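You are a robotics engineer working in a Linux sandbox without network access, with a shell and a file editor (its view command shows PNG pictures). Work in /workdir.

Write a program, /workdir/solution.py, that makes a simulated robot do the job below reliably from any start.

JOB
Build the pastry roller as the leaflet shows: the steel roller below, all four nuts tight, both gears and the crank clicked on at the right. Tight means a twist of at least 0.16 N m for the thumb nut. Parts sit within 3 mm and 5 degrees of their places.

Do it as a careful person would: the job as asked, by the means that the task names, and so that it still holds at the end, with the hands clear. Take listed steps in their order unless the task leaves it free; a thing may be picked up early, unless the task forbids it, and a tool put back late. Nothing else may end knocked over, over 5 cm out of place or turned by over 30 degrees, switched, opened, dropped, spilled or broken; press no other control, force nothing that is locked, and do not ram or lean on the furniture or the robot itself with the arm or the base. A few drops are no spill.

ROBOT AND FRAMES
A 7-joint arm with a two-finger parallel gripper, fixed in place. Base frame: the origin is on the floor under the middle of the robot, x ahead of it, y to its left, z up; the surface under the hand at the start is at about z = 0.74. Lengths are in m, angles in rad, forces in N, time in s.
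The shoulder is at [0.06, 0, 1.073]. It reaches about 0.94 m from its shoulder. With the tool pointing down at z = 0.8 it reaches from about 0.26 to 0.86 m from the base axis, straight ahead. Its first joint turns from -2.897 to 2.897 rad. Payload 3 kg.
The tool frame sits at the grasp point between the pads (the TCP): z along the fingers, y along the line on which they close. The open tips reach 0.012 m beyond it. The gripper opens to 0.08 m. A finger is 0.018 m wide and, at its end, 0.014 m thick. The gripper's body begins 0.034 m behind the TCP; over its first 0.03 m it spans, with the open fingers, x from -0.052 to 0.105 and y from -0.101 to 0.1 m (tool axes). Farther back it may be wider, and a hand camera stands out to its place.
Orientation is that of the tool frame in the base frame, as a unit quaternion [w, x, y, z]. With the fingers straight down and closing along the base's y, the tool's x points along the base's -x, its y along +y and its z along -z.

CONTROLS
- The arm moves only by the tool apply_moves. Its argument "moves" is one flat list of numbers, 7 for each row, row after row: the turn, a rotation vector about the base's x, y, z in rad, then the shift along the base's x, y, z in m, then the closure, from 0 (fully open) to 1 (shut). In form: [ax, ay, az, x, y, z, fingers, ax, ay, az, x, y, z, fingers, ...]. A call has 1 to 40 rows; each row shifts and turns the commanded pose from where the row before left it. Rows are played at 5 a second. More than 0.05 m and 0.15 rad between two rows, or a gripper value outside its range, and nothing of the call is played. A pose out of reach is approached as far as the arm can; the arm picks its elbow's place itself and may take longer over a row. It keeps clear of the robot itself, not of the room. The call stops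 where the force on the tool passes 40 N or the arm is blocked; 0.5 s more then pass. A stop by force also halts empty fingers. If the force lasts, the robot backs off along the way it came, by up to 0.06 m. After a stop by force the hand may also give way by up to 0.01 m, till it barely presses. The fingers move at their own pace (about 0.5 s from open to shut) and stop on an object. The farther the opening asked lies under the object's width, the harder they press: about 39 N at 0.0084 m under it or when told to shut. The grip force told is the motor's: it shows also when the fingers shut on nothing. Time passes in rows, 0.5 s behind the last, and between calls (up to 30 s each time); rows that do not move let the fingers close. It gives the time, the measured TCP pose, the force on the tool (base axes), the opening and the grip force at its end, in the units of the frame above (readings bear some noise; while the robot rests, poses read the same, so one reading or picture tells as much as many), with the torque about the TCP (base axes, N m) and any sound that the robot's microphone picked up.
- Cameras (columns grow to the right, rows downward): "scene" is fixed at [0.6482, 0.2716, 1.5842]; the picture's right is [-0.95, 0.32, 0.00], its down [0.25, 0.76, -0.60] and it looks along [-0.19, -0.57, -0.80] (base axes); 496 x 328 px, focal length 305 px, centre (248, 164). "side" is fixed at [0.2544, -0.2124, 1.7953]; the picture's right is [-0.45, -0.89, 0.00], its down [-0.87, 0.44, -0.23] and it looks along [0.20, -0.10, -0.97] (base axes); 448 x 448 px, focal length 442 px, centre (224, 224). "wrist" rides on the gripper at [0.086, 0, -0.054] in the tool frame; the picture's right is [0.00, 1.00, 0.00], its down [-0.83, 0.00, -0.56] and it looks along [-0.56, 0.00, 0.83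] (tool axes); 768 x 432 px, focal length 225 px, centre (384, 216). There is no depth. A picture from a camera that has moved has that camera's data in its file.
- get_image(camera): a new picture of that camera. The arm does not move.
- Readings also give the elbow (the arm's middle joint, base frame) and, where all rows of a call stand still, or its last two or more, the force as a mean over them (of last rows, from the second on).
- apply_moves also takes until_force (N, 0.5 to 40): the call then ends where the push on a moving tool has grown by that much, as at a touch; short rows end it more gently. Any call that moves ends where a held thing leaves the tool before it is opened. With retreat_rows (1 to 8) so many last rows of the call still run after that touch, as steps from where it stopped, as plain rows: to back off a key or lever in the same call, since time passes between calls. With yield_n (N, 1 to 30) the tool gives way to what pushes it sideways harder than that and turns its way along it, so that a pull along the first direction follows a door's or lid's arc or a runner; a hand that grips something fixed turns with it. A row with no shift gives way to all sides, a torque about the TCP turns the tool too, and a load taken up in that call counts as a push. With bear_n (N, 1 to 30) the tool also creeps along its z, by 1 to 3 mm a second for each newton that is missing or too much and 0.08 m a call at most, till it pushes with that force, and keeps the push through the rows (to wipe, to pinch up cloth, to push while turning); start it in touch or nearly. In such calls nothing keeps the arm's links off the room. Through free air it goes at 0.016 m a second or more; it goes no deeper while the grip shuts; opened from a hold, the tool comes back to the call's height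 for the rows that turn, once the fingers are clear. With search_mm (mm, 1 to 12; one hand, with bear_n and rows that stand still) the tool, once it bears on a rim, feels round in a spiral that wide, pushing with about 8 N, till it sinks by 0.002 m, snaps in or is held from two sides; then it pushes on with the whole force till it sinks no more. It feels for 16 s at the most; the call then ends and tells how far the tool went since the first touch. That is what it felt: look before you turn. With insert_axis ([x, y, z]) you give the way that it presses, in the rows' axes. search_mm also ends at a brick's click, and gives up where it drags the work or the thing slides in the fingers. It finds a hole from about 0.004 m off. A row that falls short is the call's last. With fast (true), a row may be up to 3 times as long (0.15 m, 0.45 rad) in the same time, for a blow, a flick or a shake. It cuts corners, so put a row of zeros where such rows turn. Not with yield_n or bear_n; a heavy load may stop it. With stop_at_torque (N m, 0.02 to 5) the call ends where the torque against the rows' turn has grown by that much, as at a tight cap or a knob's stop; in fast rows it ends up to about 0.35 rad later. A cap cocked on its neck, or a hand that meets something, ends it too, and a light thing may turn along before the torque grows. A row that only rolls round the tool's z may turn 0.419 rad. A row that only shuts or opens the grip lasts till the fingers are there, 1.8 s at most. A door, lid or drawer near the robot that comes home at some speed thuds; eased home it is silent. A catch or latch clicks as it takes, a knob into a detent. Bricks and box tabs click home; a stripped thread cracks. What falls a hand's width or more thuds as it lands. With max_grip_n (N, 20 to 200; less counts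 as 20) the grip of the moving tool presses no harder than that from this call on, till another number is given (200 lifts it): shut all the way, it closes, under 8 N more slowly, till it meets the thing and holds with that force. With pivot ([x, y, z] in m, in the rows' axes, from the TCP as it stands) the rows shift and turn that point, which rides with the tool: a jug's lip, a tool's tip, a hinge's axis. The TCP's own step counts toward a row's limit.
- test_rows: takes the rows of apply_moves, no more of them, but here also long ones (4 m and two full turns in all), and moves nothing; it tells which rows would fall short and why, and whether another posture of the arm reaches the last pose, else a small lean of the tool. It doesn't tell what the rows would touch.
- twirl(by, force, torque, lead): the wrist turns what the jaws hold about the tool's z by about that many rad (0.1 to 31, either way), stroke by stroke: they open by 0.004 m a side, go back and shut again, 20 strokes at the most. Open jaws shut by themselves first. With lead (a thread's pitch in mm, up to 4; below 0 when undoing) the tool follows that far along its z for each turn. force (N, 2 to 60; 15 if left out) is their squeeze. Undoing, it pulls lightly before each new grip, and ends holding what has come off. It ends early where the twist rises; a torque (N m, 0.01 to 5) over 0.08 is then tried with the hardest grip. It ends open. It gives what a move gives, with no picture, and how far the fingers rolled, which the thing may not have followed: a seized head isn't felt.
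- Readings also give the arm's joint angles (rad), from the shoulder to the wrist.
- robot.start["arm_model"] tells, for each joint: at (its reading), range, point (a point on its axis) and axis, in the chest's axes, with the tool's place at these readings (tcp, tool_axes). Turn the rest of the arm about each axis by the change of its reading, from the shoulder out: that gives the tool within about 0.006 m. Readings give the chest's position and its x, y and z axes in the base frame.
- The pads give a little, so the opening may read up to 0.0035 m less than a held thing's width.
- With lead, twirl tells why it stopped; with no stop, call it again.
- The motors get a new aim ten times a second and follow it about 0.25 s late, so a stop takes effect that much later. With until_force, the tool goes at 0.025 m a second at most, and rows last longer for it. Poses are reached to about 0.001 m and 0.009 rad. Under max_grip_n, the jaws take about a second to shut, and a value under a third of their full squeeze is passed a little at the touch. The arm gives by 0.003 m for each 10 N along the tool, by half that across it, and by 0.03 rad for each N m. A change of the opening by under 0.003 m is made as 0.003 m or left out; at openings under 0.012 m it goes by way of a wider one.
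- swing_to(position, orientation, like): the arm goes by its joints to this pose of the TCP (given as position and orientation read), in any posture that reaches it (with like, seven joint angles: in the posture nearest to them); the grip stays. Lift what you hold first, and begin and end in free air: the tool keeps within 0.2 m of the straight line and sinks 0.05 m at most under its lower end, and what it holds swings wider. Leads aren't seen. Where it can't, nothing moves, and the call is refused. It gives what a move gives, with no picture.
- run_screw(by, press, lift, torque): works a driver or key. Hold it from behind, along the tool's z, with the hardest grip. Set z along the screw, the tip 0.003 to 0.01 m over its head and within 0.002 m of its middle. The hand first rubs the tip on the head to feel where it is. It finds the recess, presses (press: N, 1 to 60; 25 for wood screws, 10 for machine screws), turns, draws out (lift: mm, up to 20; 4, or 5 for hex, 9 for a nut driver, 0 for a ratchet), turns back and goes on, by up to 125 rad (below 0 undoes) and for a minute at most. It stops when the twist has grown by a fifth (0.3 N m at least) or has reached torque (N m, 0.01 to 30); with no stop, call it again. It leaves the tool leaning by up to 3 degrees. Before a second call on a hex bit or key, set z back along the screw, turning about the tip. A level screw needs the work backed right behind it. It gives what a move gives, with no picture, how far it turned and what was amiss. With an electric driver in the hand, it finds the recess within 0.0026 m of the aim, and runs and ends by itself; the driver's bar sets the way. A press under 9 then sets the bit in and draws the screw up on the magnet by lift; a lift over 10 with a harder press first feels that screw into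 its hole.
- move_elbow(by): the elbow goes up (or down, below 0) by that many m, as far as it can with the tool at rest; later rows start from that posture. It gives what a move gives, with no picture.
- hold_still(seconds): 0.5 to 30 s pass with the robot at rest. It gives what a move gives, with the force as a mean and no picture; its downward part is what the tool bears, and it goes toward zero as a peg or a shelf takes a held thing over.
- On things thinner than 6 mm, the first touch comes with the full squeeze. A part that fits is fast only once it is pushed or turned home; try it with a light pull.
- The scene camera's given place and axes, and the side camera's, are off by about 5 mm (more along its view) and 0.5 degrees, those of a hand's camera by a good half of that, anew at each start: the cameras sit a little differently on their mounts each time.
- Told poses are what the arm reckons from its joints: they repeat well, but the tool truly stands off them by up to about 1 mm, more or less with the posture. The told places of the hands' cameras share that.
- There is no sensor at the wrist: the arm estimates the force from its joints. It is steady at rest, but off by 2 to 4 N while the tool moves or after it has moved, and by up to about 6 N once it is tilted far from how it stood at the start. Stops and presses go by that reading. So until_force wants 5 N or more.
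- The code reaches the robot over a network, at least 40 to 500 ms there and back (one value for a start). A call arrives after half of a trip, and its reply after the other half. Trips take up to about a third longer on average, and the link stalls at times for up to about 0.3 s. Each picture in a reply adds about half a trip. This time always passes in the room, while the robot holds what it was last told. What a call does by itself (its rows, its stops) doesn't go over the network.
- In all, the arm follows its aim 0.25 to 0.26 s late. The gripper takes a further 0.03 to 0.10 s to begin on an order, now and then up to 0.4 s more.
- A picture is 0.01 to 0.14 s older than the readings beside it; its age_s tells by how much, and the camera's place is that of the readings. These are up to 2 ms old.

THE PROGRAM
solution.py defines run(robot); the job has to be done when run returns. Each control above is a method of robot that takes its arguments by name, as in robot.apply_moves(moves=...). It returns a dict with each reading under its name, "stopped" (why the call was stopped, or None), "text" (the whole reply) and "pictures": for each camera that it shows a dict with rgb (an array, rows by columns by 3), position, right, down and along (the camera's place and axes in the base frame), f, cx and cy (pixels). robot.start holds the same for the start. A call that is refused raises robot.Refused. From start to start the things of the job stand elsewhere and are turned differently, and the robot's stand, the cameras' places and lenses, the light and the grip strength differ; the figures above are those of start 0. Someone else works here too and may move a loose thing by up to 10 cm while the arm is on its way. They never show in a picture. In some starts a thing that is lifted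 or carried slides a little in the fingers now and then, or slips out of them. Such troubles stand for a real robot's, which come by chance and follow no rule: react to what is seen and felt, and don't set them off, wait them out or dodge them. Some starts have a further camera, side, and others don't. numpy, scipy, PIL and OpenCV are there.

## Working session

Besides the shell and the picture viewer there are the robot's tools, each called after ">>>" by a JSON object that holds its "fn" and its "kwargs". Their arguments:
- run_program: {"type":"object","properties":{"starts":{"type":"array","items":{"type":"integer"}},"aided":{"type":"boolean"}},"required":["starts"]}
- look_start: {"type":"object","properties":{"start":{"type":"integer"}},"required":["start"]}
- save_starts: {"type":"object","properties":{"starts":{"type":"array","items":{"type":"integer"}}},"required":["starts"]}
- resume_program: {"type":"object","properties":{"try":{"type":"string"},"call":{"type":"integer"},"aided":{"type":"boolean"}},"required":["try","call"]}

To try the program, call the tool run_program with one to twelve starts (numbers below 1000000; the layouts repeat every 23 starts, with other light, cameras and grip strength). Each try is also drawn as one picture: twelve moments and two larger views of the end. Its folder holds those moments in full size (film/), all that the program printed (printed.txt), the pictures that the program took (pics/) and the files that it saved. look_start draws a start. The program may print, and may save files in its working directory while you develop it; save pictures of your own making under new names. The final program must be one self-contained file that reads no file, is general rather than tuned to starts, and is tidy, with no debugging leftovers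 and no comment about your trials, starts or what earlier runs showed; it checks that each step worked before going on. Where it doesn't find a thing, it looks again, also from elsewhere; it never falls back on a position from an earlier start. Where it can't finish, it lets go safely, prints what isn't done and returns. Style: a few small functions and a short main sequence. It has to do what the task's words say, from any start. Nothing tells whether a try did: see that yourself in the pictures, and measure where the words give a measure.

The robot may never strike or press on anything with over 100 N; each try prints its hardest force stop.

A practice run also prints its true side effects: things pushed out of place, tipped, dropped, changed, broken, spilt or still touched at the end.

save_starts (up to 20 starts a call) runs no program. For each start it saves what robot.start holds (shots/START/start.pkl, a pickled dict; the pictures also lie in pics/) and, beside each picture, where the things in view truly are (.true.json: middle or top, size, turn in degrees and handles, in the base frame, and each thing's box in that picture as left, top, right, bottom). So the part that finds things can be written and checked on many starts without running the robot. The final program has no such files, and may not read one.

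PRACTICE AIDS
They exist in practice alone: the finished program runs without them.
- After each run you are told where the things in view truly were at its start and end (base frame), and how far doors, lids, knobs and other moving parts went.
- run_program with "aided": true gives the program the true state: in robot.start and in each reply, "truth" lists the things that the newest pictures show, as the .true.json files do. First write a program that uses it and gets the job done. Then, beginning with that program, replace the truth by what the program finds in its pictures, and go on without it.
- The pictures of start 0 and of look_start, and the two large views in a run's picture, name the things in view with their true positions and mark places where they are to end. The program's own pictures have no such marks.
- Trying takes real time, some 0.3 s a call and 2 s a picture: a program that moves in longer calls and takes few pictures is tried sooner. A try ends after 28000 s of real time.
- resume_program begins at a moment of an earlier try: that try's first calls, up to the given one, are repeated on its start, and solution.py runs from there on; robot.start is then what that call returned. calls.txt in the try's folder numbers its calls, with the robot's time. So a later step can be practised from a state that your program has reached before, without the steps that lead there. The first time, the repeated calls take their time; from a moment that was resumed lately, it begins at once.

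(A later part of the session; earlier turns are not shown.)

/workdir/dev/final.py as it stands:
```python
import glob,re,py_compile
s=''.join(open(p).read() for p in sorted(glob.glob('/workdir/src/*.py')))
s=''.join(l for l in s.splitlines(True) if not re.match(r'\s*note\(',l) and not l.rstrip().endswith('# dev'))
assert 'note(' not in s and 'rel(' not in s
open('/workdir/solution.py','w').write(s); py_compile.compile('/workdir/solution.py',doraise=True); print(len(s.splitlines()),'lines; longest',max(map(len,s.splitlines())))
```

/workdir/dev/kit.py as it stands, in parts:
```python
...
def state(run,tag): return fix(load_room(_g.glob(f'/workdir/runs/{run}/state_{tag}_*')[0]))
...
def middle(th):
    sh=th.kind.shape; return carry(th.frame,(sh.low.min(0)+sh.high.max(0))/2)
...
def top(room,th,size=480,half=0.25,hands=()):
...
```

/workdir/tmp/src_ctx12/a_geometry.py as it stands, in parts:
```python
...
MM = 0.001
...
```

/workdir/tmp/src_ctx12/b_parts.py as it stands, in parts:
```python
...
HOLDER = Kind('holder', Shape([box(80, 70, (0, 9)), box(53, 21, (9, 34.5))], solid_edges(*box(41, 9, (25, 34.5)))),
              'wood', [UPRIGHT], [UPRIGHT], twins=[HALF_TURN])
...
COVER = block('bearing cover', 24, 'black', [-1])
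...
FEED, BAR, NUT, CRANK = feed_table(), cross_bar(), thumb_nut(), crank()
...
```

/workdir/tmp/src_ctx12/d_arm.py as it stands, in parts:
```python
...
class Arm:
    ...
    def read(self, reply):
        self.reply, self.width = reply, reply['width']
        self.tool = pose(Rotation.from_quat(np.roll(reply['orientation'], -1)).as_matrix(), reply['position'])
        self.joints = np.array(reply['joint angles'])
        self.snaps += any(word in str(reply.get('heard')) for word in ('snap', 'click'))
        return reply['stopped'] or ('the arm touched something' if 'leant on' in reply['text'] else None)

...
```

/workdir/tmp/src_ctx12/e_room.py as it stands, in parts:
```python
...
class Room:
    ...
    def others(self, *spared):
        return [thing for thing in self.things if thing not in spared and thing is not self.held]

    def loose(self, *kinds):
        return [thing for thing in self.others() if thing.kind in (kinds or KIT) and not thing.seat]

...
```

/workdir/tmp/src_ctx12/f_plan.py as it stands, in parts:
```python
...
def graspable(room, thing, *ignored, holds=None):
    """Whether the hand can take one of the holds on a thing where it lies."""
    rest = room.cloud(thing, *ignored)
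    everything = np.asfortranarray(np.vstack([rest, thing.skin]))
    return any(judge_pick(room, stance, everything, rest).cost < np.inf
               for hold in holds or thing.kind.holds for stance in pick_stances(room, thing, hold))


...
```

```bash
cd /workdir; cat src/e_search.py; sed -n 1,45p runs/048_start209/log.txt | grep -v sight | cut -c1-140
```

```text
# ---------------------------------------------------------------- searching

THREE_SIDES = ((-50, 75), (0, 70), (50, 75))


def look_at(room, point, swing=0, pitch=75, distance=0.3):
    """A picture of a point, from as steep and as near as the arm can get safely, or None."""
    offset, cloud = point - room.arm.model.shoulder, room.cloud()
    for flatter, farther in sorted(itertools.product(range(0, 49, 8), (0, 0.04, 0.08, 0.14)),
                                   key=lambda pair: pair[0] + 300 * pair[1]):
        sight = turn(Z, bearing(offset) + swing) @ turn(Y, pitch - flatter)
        tool = shift(point) @ sight @ pose(np.array([Y, Z, X]).T) @ shift(-(distance + farther) * Z) @ inverse(MOUNT)
        joints = room.posture(tool, tool, cloud) if tool[2, 3] > room.table + 0.15 else None
        if joints is not None and room.path_clearance(joints, cloud).min() > 25 * MM:
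            try:
                room.travel(tool, lowest=0.15)
            except Blocked:
                continue
            return room.look()
    return None


def looks(room, point, angles, distance):
    views = [look_at(room, point, swing, pitch, distance) for swing, pitch in angles]
    return [view for view in views if view]


def ring_round(room, middle, radius):
    """Points on the table round a middle that are in reach and not behind the leaflet, in one sweep."""
    count, shoulder = int(radius * 20) + 1, room.on_table(room.arm.model.shoulder)
    outward = unit(middle - shoulder)
    points = [middle + radius * carry(turn(Z, 360 * (i + 0.5) / count), outward) for i in range(count)]
    leaflets = [inverse(thing.frame) for thing in room.things if thing.kind is LEAFLET]
    return [point for point in points if 0.3 < np.linalg.norm(point - shoulder) < 0.98
            and all(carry(leaflet, point)[1] < 0.05 for leaflet in leaflets)]


def vacant(room, thing):
    """Whether a thing can be where it seems: in reach, on the table, in free room, and not at a spurned place."""
    others = [other for other in room.others(thing) if other.kind not in (*STANDS.values(), HOLDER)]
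    spurned = sum(np.linalg.norm(point - thing.heart) < 12 * MM for point in room.spurned)
    return (spurned < 2 and np.linalg.norm((thing.heart - room.arm.model.shoulder)[:2]) < 1.0
            and thing.heart[2] > room.table and thing.skin[:, 2].min() > room.table - 10 * MM
            and all(np.linalg.norm(other.heart - thing.heart) > 12 * MM and other.gap(thing.heart[None]) > 0
                    and other.gap(thing.skin) > -4 * MM for other in others))


def recognise(room, kind, places, views):
    """The part that the pictures show at the places, in any posture, or None."""
    found = []
    for postures, least in ((kind.postures, SURE), (kind.leans, FAIR)):
        found += candidates(kind, postures, places, views, room.others(), askew=True)
        for merit, thing in sorted(found, key=score, reverse=True):
            if merit > least and vacant(room, thing):
                note('spot', kind.name, round(merit, 2), thing.heart.round(2) * 100, thing.frame[2, :3], view=views[-1], things=[thing])
                thing.frame = shift(np.clip(room.table - thing.skin[:, 2].min(), 0, 3 * MM) * Z) @ thing.frame
                return thing
    return None


def adopt(room, kind, views, point, heights, radius):
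    """Takes note of a part that the pictures show near a point, and a closer look confirms; tells whether they do."""
    thing = recognise(room, kind, [(view, room.on_table(point) + up * Z, radius) for view in views for up in heights], views)
    if thing and np.linalg.norm((thing.heart - point)[:2]) > 0.05:
        point, closer = thing.heart, looks(room, thing.heart, THREE_SIDES, 0.24)
        places = [(view, room.on_table(point) + up * Z, 0.04) for view in closer for up in heights]
        thing = recognise(room, kind, places, views + closer) if closer else thing
    if thing:
        room.admit(thing)
    return bool(thing)


def confirm(room, thing, views):
    """Whether the pictures show a known thing in its place, or cannot tell."""
    trial, others = Thing(thing.kind, thing.frame), room.others(thing)
    if len(best_views(views, trial, others, 2)) < 2:
        return True
    shown = rate(trial, views, others) > FAIR - 0.1
    if shown and apart(thing.frame, trial.frame)[0] > 2 * MM:
        thing.frame = trial.frame
    return shown


def examine(room, kind, point, heights, radius):
    """Looks at a place from three sides for a missing part, and for changes round it; tells whether it was found."""
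    views = looks(room, point, THREE_SIDES, 0.22 + radius / 2)
    doubted = [thing for thing in room.loose()
               if np.linalg.norm((thing.heart - point)[:2]) < radius + 0.04 and not confirm(room, thing, views)]
    room.things = [thing for thing in room.things if thing not in doubted]
    found = adopt(room, kind, views, point, heights, radius)
    for thing in doubted:
        note('doubted', thing.kind.name)
        if vacant(room, thing) and confirm(room, thing, views):
            room.things.append(thing)
        elif not adopt(room, thing.kind, views, thing.heart, [0], 0.12):
            room.lost.append((thing.kind, thing.heart))
    return found


def identify(room, kinds, places, thorough):
    """Takes note of the missing things that the pictures show; if thorough, also examines doubtful ones."""
    views, examined = [place[0] for place in places], []
    groups = [[place] for place in places] if thorough else [places]
    found = [entry for kind in kinds if room.lacks(kind) for group in groups
             for entry in candidates(kind, kind.postures if thorough else kind.rests, group, views, room.others(), thorough)]
    for merit, thing in sorted(found, key=score, reverse=True):
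        if merit > DOUBTFUL - 0.05 and room.lacks(thing.kind) and vacant(room, thing):
            tried = [point for kind, point in examined if kind is thing.kind]
            if merit > SURE and not thorough:
                room.things.append(thing)
            elif thorough and len(tried) < 4 and all(np.linalg.norm(thing.heart - point) > 0.04 for point in tried):
                examined.append((thing.kind, thing.heart))
                examine(room, thing.kind, thing.heart, [0], 0.05)


def search(room, kinds, radii, swing=0, places=()):
    """Looks for missing things in widening rings round the base, till it has them all."""
    places = list(places)
    for radius in radii:
        points = ring_round(room, room.on_table(room.base.heart), radius)
        views = [look_at(room, point, swing, distance=0.3 + 0.1 * radius) for point in points]
        places += [(view, point, 0.26) for view, point in zip(views, points) if view]
        identify(room, kinds, places, thorough=False)
        if not any(map(room.lacks, kinds)):
            return
    identify(room, [kind for kind in kinds if kind.holds], places, thorough=True)
    identify(room, kinds, places, thorough=False)


def find_near(room, kind, point):
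    """Looks for a part round the place where it was lost: on the table, on the base, and a little farther off."""
    over_base = int(np.linalg.norm((point - room.base.heart)[:2]) < 0.22)
    tries = [(room.on_table(point) + 0.05 * over_base * Z, [0, 0.012], 0.16)]
    tries += [(room.base.heart + 0.1 * Z, np.arange(0.05, 0.18, 0.018), 0.13)] * over_base
    tries += [(spot, [0], 0.13) for spot in ring_round(room, room.on_table(point), 0.17)]
    for spot, heights, radius in tries:
        if examine(room, kind, spot, heights, radius):
            return


def painted_spots(room, kind, views):
    """The few spots in the free room over the base that show in a kind's paint from most sides."""
    points = np.vstack([room.base.heart + disc(0.13, 6 * MM) + up * Z for up in np.arange(0.01, 0.19, 6 * MM)])
    points = points[sum(view.painted(points, kind.paint) for view in views) > 2]
    votes = sum(view.sees(points, room.others()) * (3 * view.painted(points, kind.paint) - 2) for view in views)
    points, votes = points[votes > 2], votes[votes > 2]
    return spread(points[np.argsort(-((cdist(points, points) < 12 * MM) @ votes))], 0.025)


def find_lodged(room, kind):
    """Looks closely at the base for a part that has lodged on it, half hidden."""
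    tops = [carry(room.base.frame, np.array([x, 0, 0.13])) for x in (-0.05, 0.05)]
    views = [view for top in tops for view in looks(room, top, ((-70, 55), *THREE_SIDES, (70, 55)), 0.2)]
    for spot in painted_spots(room, kind, views) if views else ():
        places = [(view, spot - up * Z, 0.012) for view in views for up in (0.008, 0.016)]
        for merit, thing in candidates(kind, kind.postures + kind.leans, places, views, room.others(), askew=True):
            if merit > DOUBTFUL and vacant(room, thing):
                note('spot', kind.name, round(merit, 2), thing.heart.round(2) * 100, thing.frame[2, :3], view=views[-1], things=[thing])
                return room.admit(thing)


def find(room, kind):
    """Finds a part of a kind: all over the table, then from other sides, then on the base."""
    for swing in (0, 60, -60):
        search(room, [kind], (0.14, 0.33, 0.55), swing)
        if room.loose(kind):
            return
    find_lodged(room, kind)
    if not room.loose(kind):
        raise Hopeless(f'the {kind.name} is not to be seen')


def spot_base(room, fixed):
    """A first idea of the base, from the fixed cameras or else from a sweep of the hand's."""
    shoulder = room.on_table(room.arm.model.shoulder)
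    points = [shoulder + carry(turn(Z, angle), 0.55 * X) for angle in (0, 40, 80, 120, -40, -80, -120)]
    sweep = ((look_at(room, point, pitch=60, distance=0.48), point, 0.4) for point in points)
    for view, middle, radius in itertools.chain([(view, shoulder, 0.9) for view in fixed], sweep):
        found = view and candidates(BASE, BASE.rests, [(view, middle, radius)], [view], [])
        if found and found[0][0] > FAIR:
            yield found[0][1]


def fit_lens(base, views):
    """Fits the base and the mounting of the hand's camera together; gives the merit, the base and the lens."""
    for view in views:
        view.camera = view.told
    merit = fit(base, views, (0.1, 0.1, 10, 10, 10, 0.3), (), (12, 10, 8, 6, 4, 3, 2, 1.5, 1.5), lens_slack=MOUNTING)
    return merit, base, inverse(views[0].told) @ views[0].camera


def calibrate(room, guess):
    """Finds the base, trying it both ways round, and the true lens; gives the pictures, if they agree."""
    room.things, room.lens = [guess], np.eye(4)
    views = looks(room, guess.heart + 0.05 * Z, ((-70, 60), (-30, 80), (0, 56), (30, 80), (70, 60)), 0.29)
    if len(views) < 3:
        return []
    found = candidates(BASE, BASE.rests, [(view, room.on_table(guess.heart), 0.13) for view in views[1:3]], views, [])
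    frames = [base.frame @ way for _, base in [(0, guess), *found[:3]] for way in (UPRIGHT, HALF_TURN)]
    merit, base, lens = max((fit_lens(Thing(BASE, frame), views) for frame in frames), key=score)
    if merit < FAIR:
        return []
    room.things, room.base, room.lens = [base], base, lens
    for view in views:
        view.camera = view.told @ lens
    return views


def find_leaflet(room, fixed):
    """The leaflet stands near the base and is in the way of the hand."""
    middle = room.on_table(room.base.heart)
    for view in fixed:
        fit(room.base, [view], (0,) * 6, lens_slack=(0.5, 0.5, 0.5, 5, 5, 8))
    views = fixed[:1] + looks(room, middle + 0.2 * Z, ((-30, 35), (30, 35)), 0.3)
    found = candidates(LEAFLET, LEAFLET.rests, [(view, middle, 0.45) for view in views], views, [room.base])
    room.things += [thing for merit, thing in found[:1] if merit > DOUBTFUL]


def survey(room):
    """Finds the base, the leaflet and the parts of the kit."""
    pictures = room.robot.start['pictures']
    fixed = [View(pictures[name], None, np.eye(4)) for name in ('scene', 'side') if name in pictures]
    room.arm.move(shift(max(room.table + 0.36 - room.arm.aim[2, 3], 0) * Z) @ room.arm.aim)
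    views = next(filter(None, (calibrate(room, guess) for guess in spot_base(room, fixed))), None)
    if not views:
        raise Trouble('the base is not to be seen')
    find_leaflet(room, fixed)
    middle = room.on_table(room.base.heart)
    search(room, list(KIT), (0.33, 0.55), places=[(view, middle, 0.26) for view in views])
    room.ground = cv2.convexHull(np.float32([point[:2] for point in room.cloud()[1:] if point[2] < room.table + 0.03]))
    for thing in room.loose(*STANDS, FEED):
        level = np.array([unit(thing.frame[:3, 0] * (1, 1, 0)), unit(np.cross(Z, thing.frame[:3, 0])), Z]).T
        stand = STANDS.get(thing.kind, HOLDER)
        raised = thing.skin[:, 2].min() > room.table + 4 * MM
        if raised and (stand is not HOLDER or room.lacks(HOLDER)):
            room.things.append(Thing(stand, pose(level, room.on_table(thing.frame[:3, 3]))))
#88 spot feed table 0.7 [37. 57. 79.] [-0.  0.8 0.5] err 1 [1]
#101 spot bearing cover 0.48 [42. 16. 75.] [-1.  0.1 0.1] err 245 [2]
#101 missing [] yaw err [0] [-0.1 0.1 0.1 -0.7 -0.4 1.1] 
#101 SEAT 0 bottom bearing cpu 0 wall 0 rss 243 
#101 plan bottom bearing True 1.9 [127. 127.  0.  0.  0.  6.] 
#106 relook 0.99 [ 0.1 0.  0. -0.9 0.1 0.1] 
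#108 grip None 0.0 
#108 lift [0. 0. 1.] 13.4 13.4 
#110 TROUBLE the bottom bearing slipped out [3]
#123 base 0.81 0.81 [-0.1 0. -0.2 -0.2] [-0.1 0. -0.2 -0.2] 
#136 spot bottom bearing 0.82 [59. 44. 75.] [ 0. -0. 1.] err 0 [4]
#136 plan bottom bearing True 1.9 [127. 127.  0.  0.  0.  6.] 
#140 relook 0.98 [0.1 0. 0.1 0. 0.6 0.3] 
#142 grip None 0.0 
#142 lift [0. 0. 1.] 12.9 12.9 
#149 base 0.8 0.8 [ 0.1 0.1 -0.1 0.1] [ 0.1 0.1 -0.1 0.1] 
#155 went 51.1 51.6 [0.0, 0.1, -2.6] 0 
#158 inspect 0.9 [ 0.4 -0.3 -0.  0.2 0.3 -0.2] [10]
#158 TRUE [-0.1 0.3 -0.8] 
#158 SEAT 1 bottom bearing cpu 21 wall 93 rss 243 
#158 plan bottom bearing True 2.7 [ 119. -119.  16.  0.  0.  6.] 
#162 relook 0.0 [0. 0. 0. 0. 0. 0.] 
#163 TROUBLE the bottom bearing is not as it was [11]
#176 base 0.85 0.84 [ 0. -0.2 0.4 0.2] [ 0. -0.3 0.4 0.2] 
#189 spot bottom bearing 0.83 [61. 32. 75.] [ 0. -0. 1.] err 1 [12]
#202 spot bottom bearing 0.81 [61. 32. 75.] [ 0. -0. 1.] err 1 [13]
#202 plan bottom bearing True 2.2 [127. 127.  0.  0.  0.  6.] 
#207 relook 1.0 [ 0.1 0.  0.1 -0.4 0.3 0.1] 
#209 grip None 0.0 
#209 lift [0. 0. 1.] 13.3 13.3 
#215 base 0.83 0.83 [ 0. -0.2 -0. -0.2] [ 0.1 -0.3 -0. -0.2] 
#221 went 51.4 51.6 [0.0, -0.9, -2.9] 0 
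#224 inspect 0.94 [ 0.5 1. -0.3 0.7 -0.1 -0. ] [19]
#224 TRUE [ 1.3 -0.8 -0.7] 
#224 SEAT 2 steel roller cpu 49 wall 193 rss 243 
```

```bash
cd /workdir; cat > tmp/t134.py <<'E'
exec(open('/workdir/dev/kit.py').read())
for i in (0,7,8,9):
    room=state('048_start209',i)
    print(i,[(t.kind.name[:9],middle(t).round(3).tolist(),t.frame[2,:3].round(1).tolist()) for t in room.things if t.kind in (COVER,FEED,HOLDER)])
room=state('048_start209',8)
th=room.loose(COVER)[0]
t0=time.time(); print(graspable(room,th),graspable(room,th,holds=COVER.spares),time.time()-t0)
print([(o.kind.name,round(cdist(o.skin,th.skin).min()/MM)) for o in room.others(th) if cdist(o.skin,th.skin).min()<0.12])
cv2.imwrite('tmp/a.png',top(room,th)[...,::-1])
E
OMP_NUM_THREADS=1 timeout 300 python3 tmp/t134.py
```

```text
0 [('holder', [0.502, 0.522, 0.758], [0.0, -0.0, 1.0]), ('bearing c', [0.485, 0.401, 0.753], [0.0, 0.0, 1.0]), ('feed tabl', [0.395, 0.558, 0.771], [-0.0, 0.8, 0.5]), ('bearing c', [0.422, 0.163, 0.752], [-1.0, 0.1, 0.1])]
7 [('holder', [0.502, 0.522, 0.758], [0.0, -0.0, 1.0]), ('bearing c', [0.485, 0.401, 0.753], [0.0, 0.0, 1.0]), ('bearing c', [0.422, 0.163, 0.752], [-1.0, 0.1, 0.1])]
8 [('holder', [0.502, 0.522, 0.758], [0.0, -0.0, 1.0]), ('bearing c', [0.422, 0.163, 0.752], [-1.0, 0.1, 0.1])]
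9 [('holder', [0.502, 0.522, 0.758], [0.0, -0.0, 1.0])]
False False 8.481343030929565
[('base', 0), ('cross bar', 97), ('stand', 0), ('stand', 58), ('stand', 112)]
```

```bash
cd /workdir; python3 dev/final.py; cmp solution.py tmp/final_v2.py; sed -n 1,62p solution.py; echo ......; awk '/class Thing:/{f=1} /# -+ the arm/{f=0} f' solution.py
```

```text
1953 lines; longest 132
"""Builds the pastry roller: finds each part by its edges, plans a grip, fits it, checks it."""
import collections
import contextlib
import functools
import itertools

import cv2
import numpy as np
from scipy.spatial.distance import cdist
from scipy.spatial.transform import Rotation

MM = 0.001
X, Y, Z = np.eye(3)


# ---------------------------------------------------------------- poses

def pose(rotation=np.eye(3), position=(0, 0, 0)):
    result = np.eye(4)
    result[:3, :3], result[:3, 3] = rotation, position
    return result


def shift(vector):
    return pose(position=vector)


def at(x=0, y=0, z=0):
    """A shift given in mm."""
    return shift(np.array([x, y, z]) * MM)


def turn(axis, degrees):
    return pose(Rotation.from_rotvec(np.radians(degrees) * np.asarray(axis, float)).as_matrix())


def inverse(frame):
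    return pose(frame[:3, :3].T, -frame[:3, :3].T @ frame[:3, 3])


def carry(frame, points):
    return points @ frame[:3, :3].T + frame[:3, 3]


def unit(vectors):
    return vectors / np.maximum(np.linalg.norm(vectors, axis=-1, keepdims=True), 1e-12)


def bearing(vector):
    return np.degrees(np.arctan2(vector[1], vector[0]))


def twist(start, end):
    """The turn and the shift, in the outer axes, that lead from one pose to another."""
    rotation = Rotation.from_matrix(end[:3, :3] @ start[:3, :3].T).as_rotvec()
    return np.r_[rotation, end[:3, 3] - start[:3, 3]]


def twisted(frame, step):
    return pose(Rotation.from_rotvec(step[:3]).as_matrix() @ frame[:3, :3], frame[:3, 3] + step[3:])


......
class Thing:
    """One part, where it is believed to be, the seat that it fills, and whether it is fast there."""

    def __init__(self, kind, frame):
        self.kind, self.frame, self.seat, self.fast = kind, frame, None, False

    @property
    def skin(self):
        return carry(self.frame, self.kind.shape.skin)

    def gap(self, points):
        return self.kind.shape.gap(points, self.frame)

    @property
    def heart(self):
        return carry(self.frame, self.kind.shape.heart)

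    def hides(self, points, eye, grow=-0.2 * MM):
        local = inverse(self.frame)
        return self.kind.shape.hides(carry(local, points), carry(local, eye), grow)


def fingers(width):
    half = width / 2 / MM
    return [box(x, (side * (half + inner), side * (half + outer)), z) for side in (1, -1)
            for x, inner, outer, z in ((18, 0, 14, (-8, 11.6)), (20, 2, 21, (-20, -8)), (22, 3, 28, (-35, -20)))]


class View:
    """A picture, kept in fine steps of shade. The lens is the camera's true pose in the frame of the told one."""

    def __init__(self, picture, width, lens):
        axes = np.array([picture['right'], picture['down'], picture['along']]).T
        self.told = pose(Rotation.from_matrix(axes).as_matrix(), picture['position'])
        self.tool, self.camera = self.told @ inverse(MOUNT), self.told @ lens
        self.focal, self.centre = picture['f'], np.array([picture['cx'], picture['cy']]) - 0.5
        self.image = np.uint16(cv2.GaussianBlur(np.asarray(picture['rgb'], np.float32), (0, 0), 0.6) * SHADE)
        self.size, self.ignored = np.array(self.image.shape[1::-1]), np.zeros(self.image.shape[:2], np.uint8)
        self.hand = None if width is None else Shape([box(42, 206, (-100, -35)), *fingers(width)])

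    def edge_distance(self):
        """For each of eight directions, how many quarter pixels each pixel lies from an edge that runs about that way."""
        right, down = (cv2.Sobel(self.image, cv2.CV_32F, *order) for order in ((1, 0), (0, 1)))
        doubled = np.arctan2((2 * right * down).sum(2), (right ** 2 - down ** 2).sum(2))
        edges = cv2.Canny(np.uint8(self.image // SHADE), 20, 40, L2gradient=True) > 0
        masks = [edges & (np.cos(doubled - way * np.pi / 4) > 0.75) for way in range(8)]
        return np.array([cv2.convertScaleAbs(cv2.distanceTransform(np.uint8(~mask), cv2.DIST_L2, 3), alpha=4) for mask in masks])

    def grey(self):
        """The colour of the table."""
        samples = self.image[::4, ::4].reshape(-1, 3) / SHADE
        greys = samples[(samples.min(1) > 0.85 * samples.max(1)) & (samples.min(1) > 90)]
        return np.percentile(greys, 60, axis=0) if len(greys) else 160

    def ignore(self, thing):
        """From now on leaves out the piece of the picture that a thing fills."""
        points = thing.skin[carry(inverse(self.camera), thing.skin)[:, 2] > 0.02]
        if len(points) and not self.ignored.any():
            cv2.fillConvexPoly(self.ignored, cv2.convexHull(np.int32(self.project(points))), 1)
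            self.edge_distance[:, self.ignored > 0] = 255

    def painted(self, points, paint):
        """Which of the points show in a paint's colour, with the grey of the table taken as white."""
        (low, high), (columns, rows) = np.transpose(PAINTS[paint]), self.pixels(points)
        red, green, blue = rgb = np.moveaxis((self.image[rows, columns] / SHADE + 1) / self.grey, -1, 0).copy()
        hue = (np.degrees(np.arctan2(np.sqrt(3) * (green - blue), 2 * red - green - blue)) + 30) % 360 - 30
        colours = np.stack([hue, 1 - rgb.min(0) / rgb.max(0), rgb.max(0)], -1)
        return ((colours >= low) & (colours <= high)).all(-1)

    def project(self, points):
        local = carry(inverse(self.camera), points)
        return local[..., :2] / np.maximum(local[..., 2:], 1e-3) * self.focal + self.centre

    def pixels(self, points):
        return np.moveaxis(np.clip(self.project(points) + 0.5, 0, self.size - 1).astype(int), -1, 0)

    def sees(self, points, others=()):
        """Which points lie in the picture, with neither the hand nor other things before them."""
        pixels = self.project(points)
        seen = ((pixels > 4) & (pixels < self.size - 5)).all(1)
        seen[seen] = self.ignored[tuple(pixels[seen].astype(int).T[::-1])] == 0
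        if self.hand:
            seen[seen] = ~self.hand.hides(carry(inverse(self.tool), points[seen]), MOUNT[:3, 3], 2.5 * MM)
        for other in others:
            seen[seen] = ~other.hides(points[seen], self.camera[:3, 3])
        return seen

    def outline(self, thing, others=()):
        """The thing's visible edges, as points and directions in its own frame."""
        eye = carry(inverse(thing.frame), self.camera[:3, 3])
        edges = (thing.kind.close if np.linalg.norm(eye) < 0.115 else thing.kind.shape).outline(eye)
        return edges[self.sees(carry(thing.frame, edges[:, :3]), others)]

    def normals(self, frame, edges):
        pixels = self.project(carry(frame, edges[:, :3]))
        along = unit(self.project(carry(frame, edges[:, :3] + 1e-4 * edges[:, 3:])) - pixels)
        return pixels, along[:, ::-1] * (1, -1)

    def offsets(self, pixels, normals, reach):
        """How far along each normal the picture has an edge, and how far that edge can be trusted."""
        steps = np.arange(-reach - 1, reach + 1.01, 0.5)
        grid, along = pixels[:, None] + steps[:, None] * normals[:, None], normals[:, None, ::-1] * (1, -1)
        profile = sum(cv2.remap(self.image, (grid + side * along).astype(np.float32), None, cv2.INTER_CUBIC) / SHADE
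                      for side in (-1, 0, 1)) / 3
        slope = np.linalg.norm(profile[:, 2:] - profile[:, :-2], axis=2)
        peak = (slope[:, 1:-1] >= slope[:, :-2]) & (slope[:, 1:-1] > slope[:, 2:])
        merit = peak * np.sqrt(slope[:, 1:-1]) * np.exp(-(steps[2:-2] / reach) ** 2)
        best = merit.argmax(1)
        before, here, after = (slope[np.arange(len(best)), best + i] for i in range(3))
        offsets = steps[best + 2] + 0.25 * (before - after) / np.minimum(before - 2 * here + after, -1e-6)
        return np.clip(offsets, -reach, reach), np.clip((here - 3) / 10, 0, 1) * (merit.max(1) > 0)

    def equations(self, frame, edges, reach):
        """How the edges move in the picture with a twist of the thing and of the lens, and how far they should."""
        pixels, normals = self.normals(frame, edges)
        points = carry(frame, edges[:, :3])
        local = carry(inverse(self.camera), points)
        slope = np.c_[normals, -(normals * local[:, :2]).sum(1) / local[:, 2]] * self.focal / local[:, 2:]
        outer = slope @ self.camera[:3, :3].T
        return np.c_[np.cross(points - frame[:3, 3], outer), outer, -np.cross(local, slope), -slope,
                     np.transpose(self.offsets(pixels, normals, reach))]


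def fit(thing, views, slack, others=(), reaches=(8, 6, 4, 3, 2, 1.5, 1.5), axes=np.eye(3), lens_slack=(0,) * 6):
    """Moves the thing, and the lens if it has slack, till its edges lie on those in the pictures.

    A slack holds the likely errors: three turns in degrees and three shifts in mm, along the given axes.
    Tells the share of the edges that were matched.
    """
    units = np.tile(np.repeat([np.radians(1), MM], 3), 2) * np.r_[slack, lens_slack]
    basis = np.eye(12)
    basis[:3, :3] = basis[3:6, 3:6] = axes
    basis, total, share = basis * units, np.zeros(12), 0.0
    for count, reach in enumerate(reaches):
        if count % 3 == 0:
            outlines = [(view, view.outline(thing, others)) for view in views]
        rows = [view.equations(thing.frame, edges, reach) for view, edges in outlines if len(edges)]
        if sum(map(len, rows)) < 12:
            return 0.0
        rows, step = np.vstack(rows), np.zeros(12)
        slopes, offsets, trust = rows[:, :12] @ basis, rows[:, 12], rows[:, 13]
        for _ in range(5):
            weights = trust / (1 + ((offsets - slopes @ step) / (0.25 * reach)) ** 2) / reach
            step = np.linalg.solve((slopes.T * weights) @ slopes + np.eye(12), (slopes.T * weights) @ offsets - total)
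        total, change = total + step, basis @ step
        thing.frame, share = twisted(thing.frame, change[:6]), np.mean(trust * (np.abs(offsets - slopes @ step) < 0.8))
        for view in views:
            view.camera = view.camera @ twisted(np.eye(4), change[6:])
    return share


# ---------------------------------------------------------------- finding things

DOUBTFUL, FAIR, SURE = 0.33, 0.48, 0.62


@functools.lru_cache(4000)
def rough_outline(shape, eye):
    edges = shape.outline(np.array(eye))
    return edges[::len(edges) // 60 + 1]


def disc(radius, spacing):
    ticks = np.arange(-(radius // spacing), radius // spacing + 1) * spacing
    spots = np.stack(np.meshgrid(ticks, ticks, [0]), -1).reshape(-1, 3)
    return spots[np.linalg.norm(spots, axis=1) <= radius]


def spread(points, spacing):
    """The first three of the points that keep a distance from each other."""
    chosen = []
    for point in points:
        if len(chosen) < 3 and all(np.linalg.norm(point - other) > spacing for other in chosen):
            chosen.append(point)
    return chosen


def likeness(view, shape, frame, shifts, blur):
    """For each shift of a pose, how near the shape's edges come to edges of the picture that run the same way."""
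    eye = carry(inverse(frame), view.camera[:3, 3])
    edges = rough_outline(shape, tuple(np.round(eye / 0.06) * 0.06 + MM))
    normals = view.normals(frame, edges)[1]
    ways = np.round(np.arctan2(normals[:, 1], normals[:, 0]) * 8 / np.pi).astype(int) % 8
    columns, rows = view.pixels(carry(frame, edges[:, :3]) + shifts[:, None])
    reach = 4 * max(1.5 * blur * view.focal / np.linalg.norm(eye), 2.0)
    return np.maximum(1 - view.edge_distance[ways, rows, columns] / reach, 0).sum(1) / max(len(edges), 1)


def scan(view, shape, frame, spots, headings, blur):
    """The best poses from turning a shape about its heart and putting that over the spots, as (likeness, pose)."""
    middle, found = spots.mean(0), []
    centred = shift(-carry(frame, shape.heart) * (1, 1, 0)) @ frame
    for heading in headings:
        turned = shift(middle) @ turn(Z, heading) @ centred
        scores = likeness(view, shape, turned, spots - middle, blur)
        found += [(scores[i], shift(spots[i] - middle) @ turned) for i in np.argsort(-scores)[:3]]
    return found


def guesses(view, kind, rest, middle, radius, others):
    """Poses near a place, at its height, in which a resting part would look much like what the picture shows."""
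    shape, rest = kind.shape, shift(middle * Z) @ rest
    blur = max(3 * MM, 0.07 * np.linalg.norm(shape.corners - shape.heart, axis=1).max())
    hearts = middle * (1, 1, 0) + disc(radius, 1.3 * blur) + carry(rest, shape.heart) * Z
    hearts = hearts[view.painted(hearts[:, None] + blur * np.array([X, -X, Y, -Y]), kind.paint).any(1)]
    spots = hearts[view.sees(hearts, others)] * (1, 1, 0)
    period = min([angle for angle in (15, 180) if kind.alike(turn(Z, angle) @ rest, rest)] + [360])
    cells = np.round(spots / 0.12) @ (1, 1000, 0)
    rough = [guess for cell in np.unique(cells)
             for guess in scan(view, shape, rest, spots[cells == cell], range(0, period, 10), blur)]
    fine = []
    for _, frame in strongest(rough, shape, 4, 2 * blur):
        spots = carry(frame, shape.heart) * (1, 1, 0) + disc(1.5 * blur, 0.3 * blur)
        for way in range(0, period, 180):
            fine.append(max(scan(view, shape, frame, spots, way + np.arange(-6, 7, 2), 0.4 * blur), key=score))
    return fine


def score(entry):
    return entry[0]


def strongest(scored, shape, count, spacing):
    """The best of the scored poses, no two of them nearly the same."""
    kept, corners = [], []
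    for entry in sorted(scored, key=score, reverse=True):
        here = carry(entry[1], np.array([shape.heart, shape.corners[0]]))
        if len(kept) < count and all(np.abs(here - there).max() > spacing for there in corners):
            kept.append(entry)
            corners.append(here)
    return kept


def paint_share(thing, views, others):
    """How much of what shows of the thing's main solid has its paint."""
    points = carry(thing.frame, thing.kind.shape.spots)
    inward = 0.1 * thing.heart + 0.9 * points
    marks = [view.painted(inward[view.sees(points, [thing, *others])], thing.kind.paint) for view in views]
    return np.concatenate(marks + [[0]]).mean()


def best_views(views, thing, others, count):
    """The views that see a thing from nearest by and most from above."""
    corners = carry(thing.frame, thing.kind.shape.corners[::len(thing.kind.shape.solids)])
    seeing = [view for view in views if view.sees(0.7 * corners + 0.3 * thing.heart, others).sum() > 2]
    sights = [view.camera[:3, 3] - thing.heart for view in seeing]
    return [seeing[i] for i in np.argsort([sight @ sight / max(sight[2], MM) for sight in sights])[:count]]


def settle(thing, views, others, slack=ON_TABLE):
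    """Fits a thing to the pictures that show it best; tells how well its edges and its paint agree with them."""
    views = best_views(views, thing, others, 3)
    share = fit(thing, views, slack, others, (10, 8, 6) * (slack is ANYWHERE) + (5, 4, 3, 2, 1.5, 1.5))
    return share * min(1, 1.5 * paint_share(thing, views, others))


def evidence(thing, views, others):
    """By how much the thing's edges that the pictures show outweigh those that they lack."""
    outlines = [(view, view.outline(thing, others)) for view in views]
    matches = [view.offsets(*view.normals(thing.frame, edges), 2) for view, edges in outlines if len(edges)]
    return sum((trust * (np.abs(offsets) < 1.2) - 0.4).sum() for offsets, trust in matches)


def turn_about(thing, views, others, margin=6):
    """Turns a thing end for end where the pictures clearly show it so; tells whether it did."""
    heart = shift(thing.kind.shape.heart)
    turned = [Thing(thing.kind, thing.frame @ heart @ turn(axis, 180) @ inverse(heart))
              for axis in (X, Y, Z) if not thing.kind.alike(UPRIGHT, turn(axis, 180))]
    weight, best = max(((evidence(other, views, others), other) for other in turned), key=score, default=(0, None))
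    clearly = weight > max(evidence(thing, views, others), 0) + margin * len(views)
    if clearly:
        thing.frame = best.frame
    return clearly


def rate(thing, views, others, slack=ON_TABLE):
    """Fits a thing that may or may not be there; gives the merit of the belief, which is low if little of it shows."""
    merit, handicap = settle(thing, views, others, slack), 0.04 * (slack is ANYWHERE) + 0.15 * thing.kind.crisp
    if merit < DOUBTFUL or not thing.kind.holds:
        return merit - handicap
    views = best_views(views, thing, others, 3)
    if turn_about(thing, views, others, 0.5):
        merit = settle(thing, views, others, slack)
    shown = evidence(thing, views, others) / len(thing.kind.shape.outline(thing.frame[2, :3]))
    return min(merit - handicap, 0.3 + 0.45 * shown)


def candidates(kind, rests, places, views, others, askew=False):
    """Things of a kind that the views may show at the places (view, middle, radius), as (merit, thing), best first.

    The leaflet is left out of the pictures, since its drawings would pass for parts.
    """
    for view, other in itertools.product(views, others):
        if other.kind is LEAFLET:
            view.ignore(other)
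    scored = [guess for view, middle, radius in places for rest in rests
              for guess in guesses(view, kind, rest, middle, radius, others)]
    trials = [(Thing(kind, frame), slack) for _, frame in strongest(scored, kind.shape, 10 + 2 * len(rests), 3 * MM)
              for slack in [ON_TABLE] + [ANYWHERE] * askew]
    return sorted([(rate(thing, views, others, slack), thing) for thing, slack in trials], key=score, reverse=True)


def refit(thing, view, slack, others, nudges, axes=np.eye(3)):
    """Fits a thing to one picture, from nudged poses too unless it matches well at once; tells how well."""
    best, start = 0.0, thing.frame
    for nudge in [np.zeros(6), *nudges]:
        trial = Thing(thing.kind, twisted(start, np.r_[axes @ np.radians(nudge[:3]), axes @ nudge[3:] * MM]))
        share = fit(trial, [view], slack, others, (12, 8, 6, 4, 3, 2, 1.5, 1.5), axes)
        if share > best + 0.04:
            best, thing.frame = share, trial.frame
        if best > 0.75:
            break
    return best


def either_way(*steps):
    return [sign * np.array(step) for step in steps for sign in (1, -1)]
```

```bash
cd /workdir; grep -n "#" solution.py | grep -v -- "-----" ; grep -n "note(\|open(\|pickle\|truth\|print(" solution.py; python3 -m pyflakes solution.py 2>&1 | head; awk 'length>125' solution.py | wc -l
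```

```text
363:# The low wooden stands on which some parts come.
368:# A seat: the part's place on the base, the way in, how far before its place the part meets its guide,
369:# how far before its place it may be let go to slide the rest, how far short it may stop, and the push in N.
411:# A paint: the ranges of its hue in degrees, of its saturation, and of its brightness beside that of the table.
1287:# Ways to meet a light part askew, which the pads square up as they shut: turn, cost, wider opening.
1922:            print(f'{seat.kind.name}: {trouble}')
1950:        print('The pastry roller is built.')
1952:        print(f'Stopped because {trouble}. Not fitted:', ', '.join(seat.kind.name for seat in SEATS[len(room.built):]))
python3.13: No module named pyflakes
5
```

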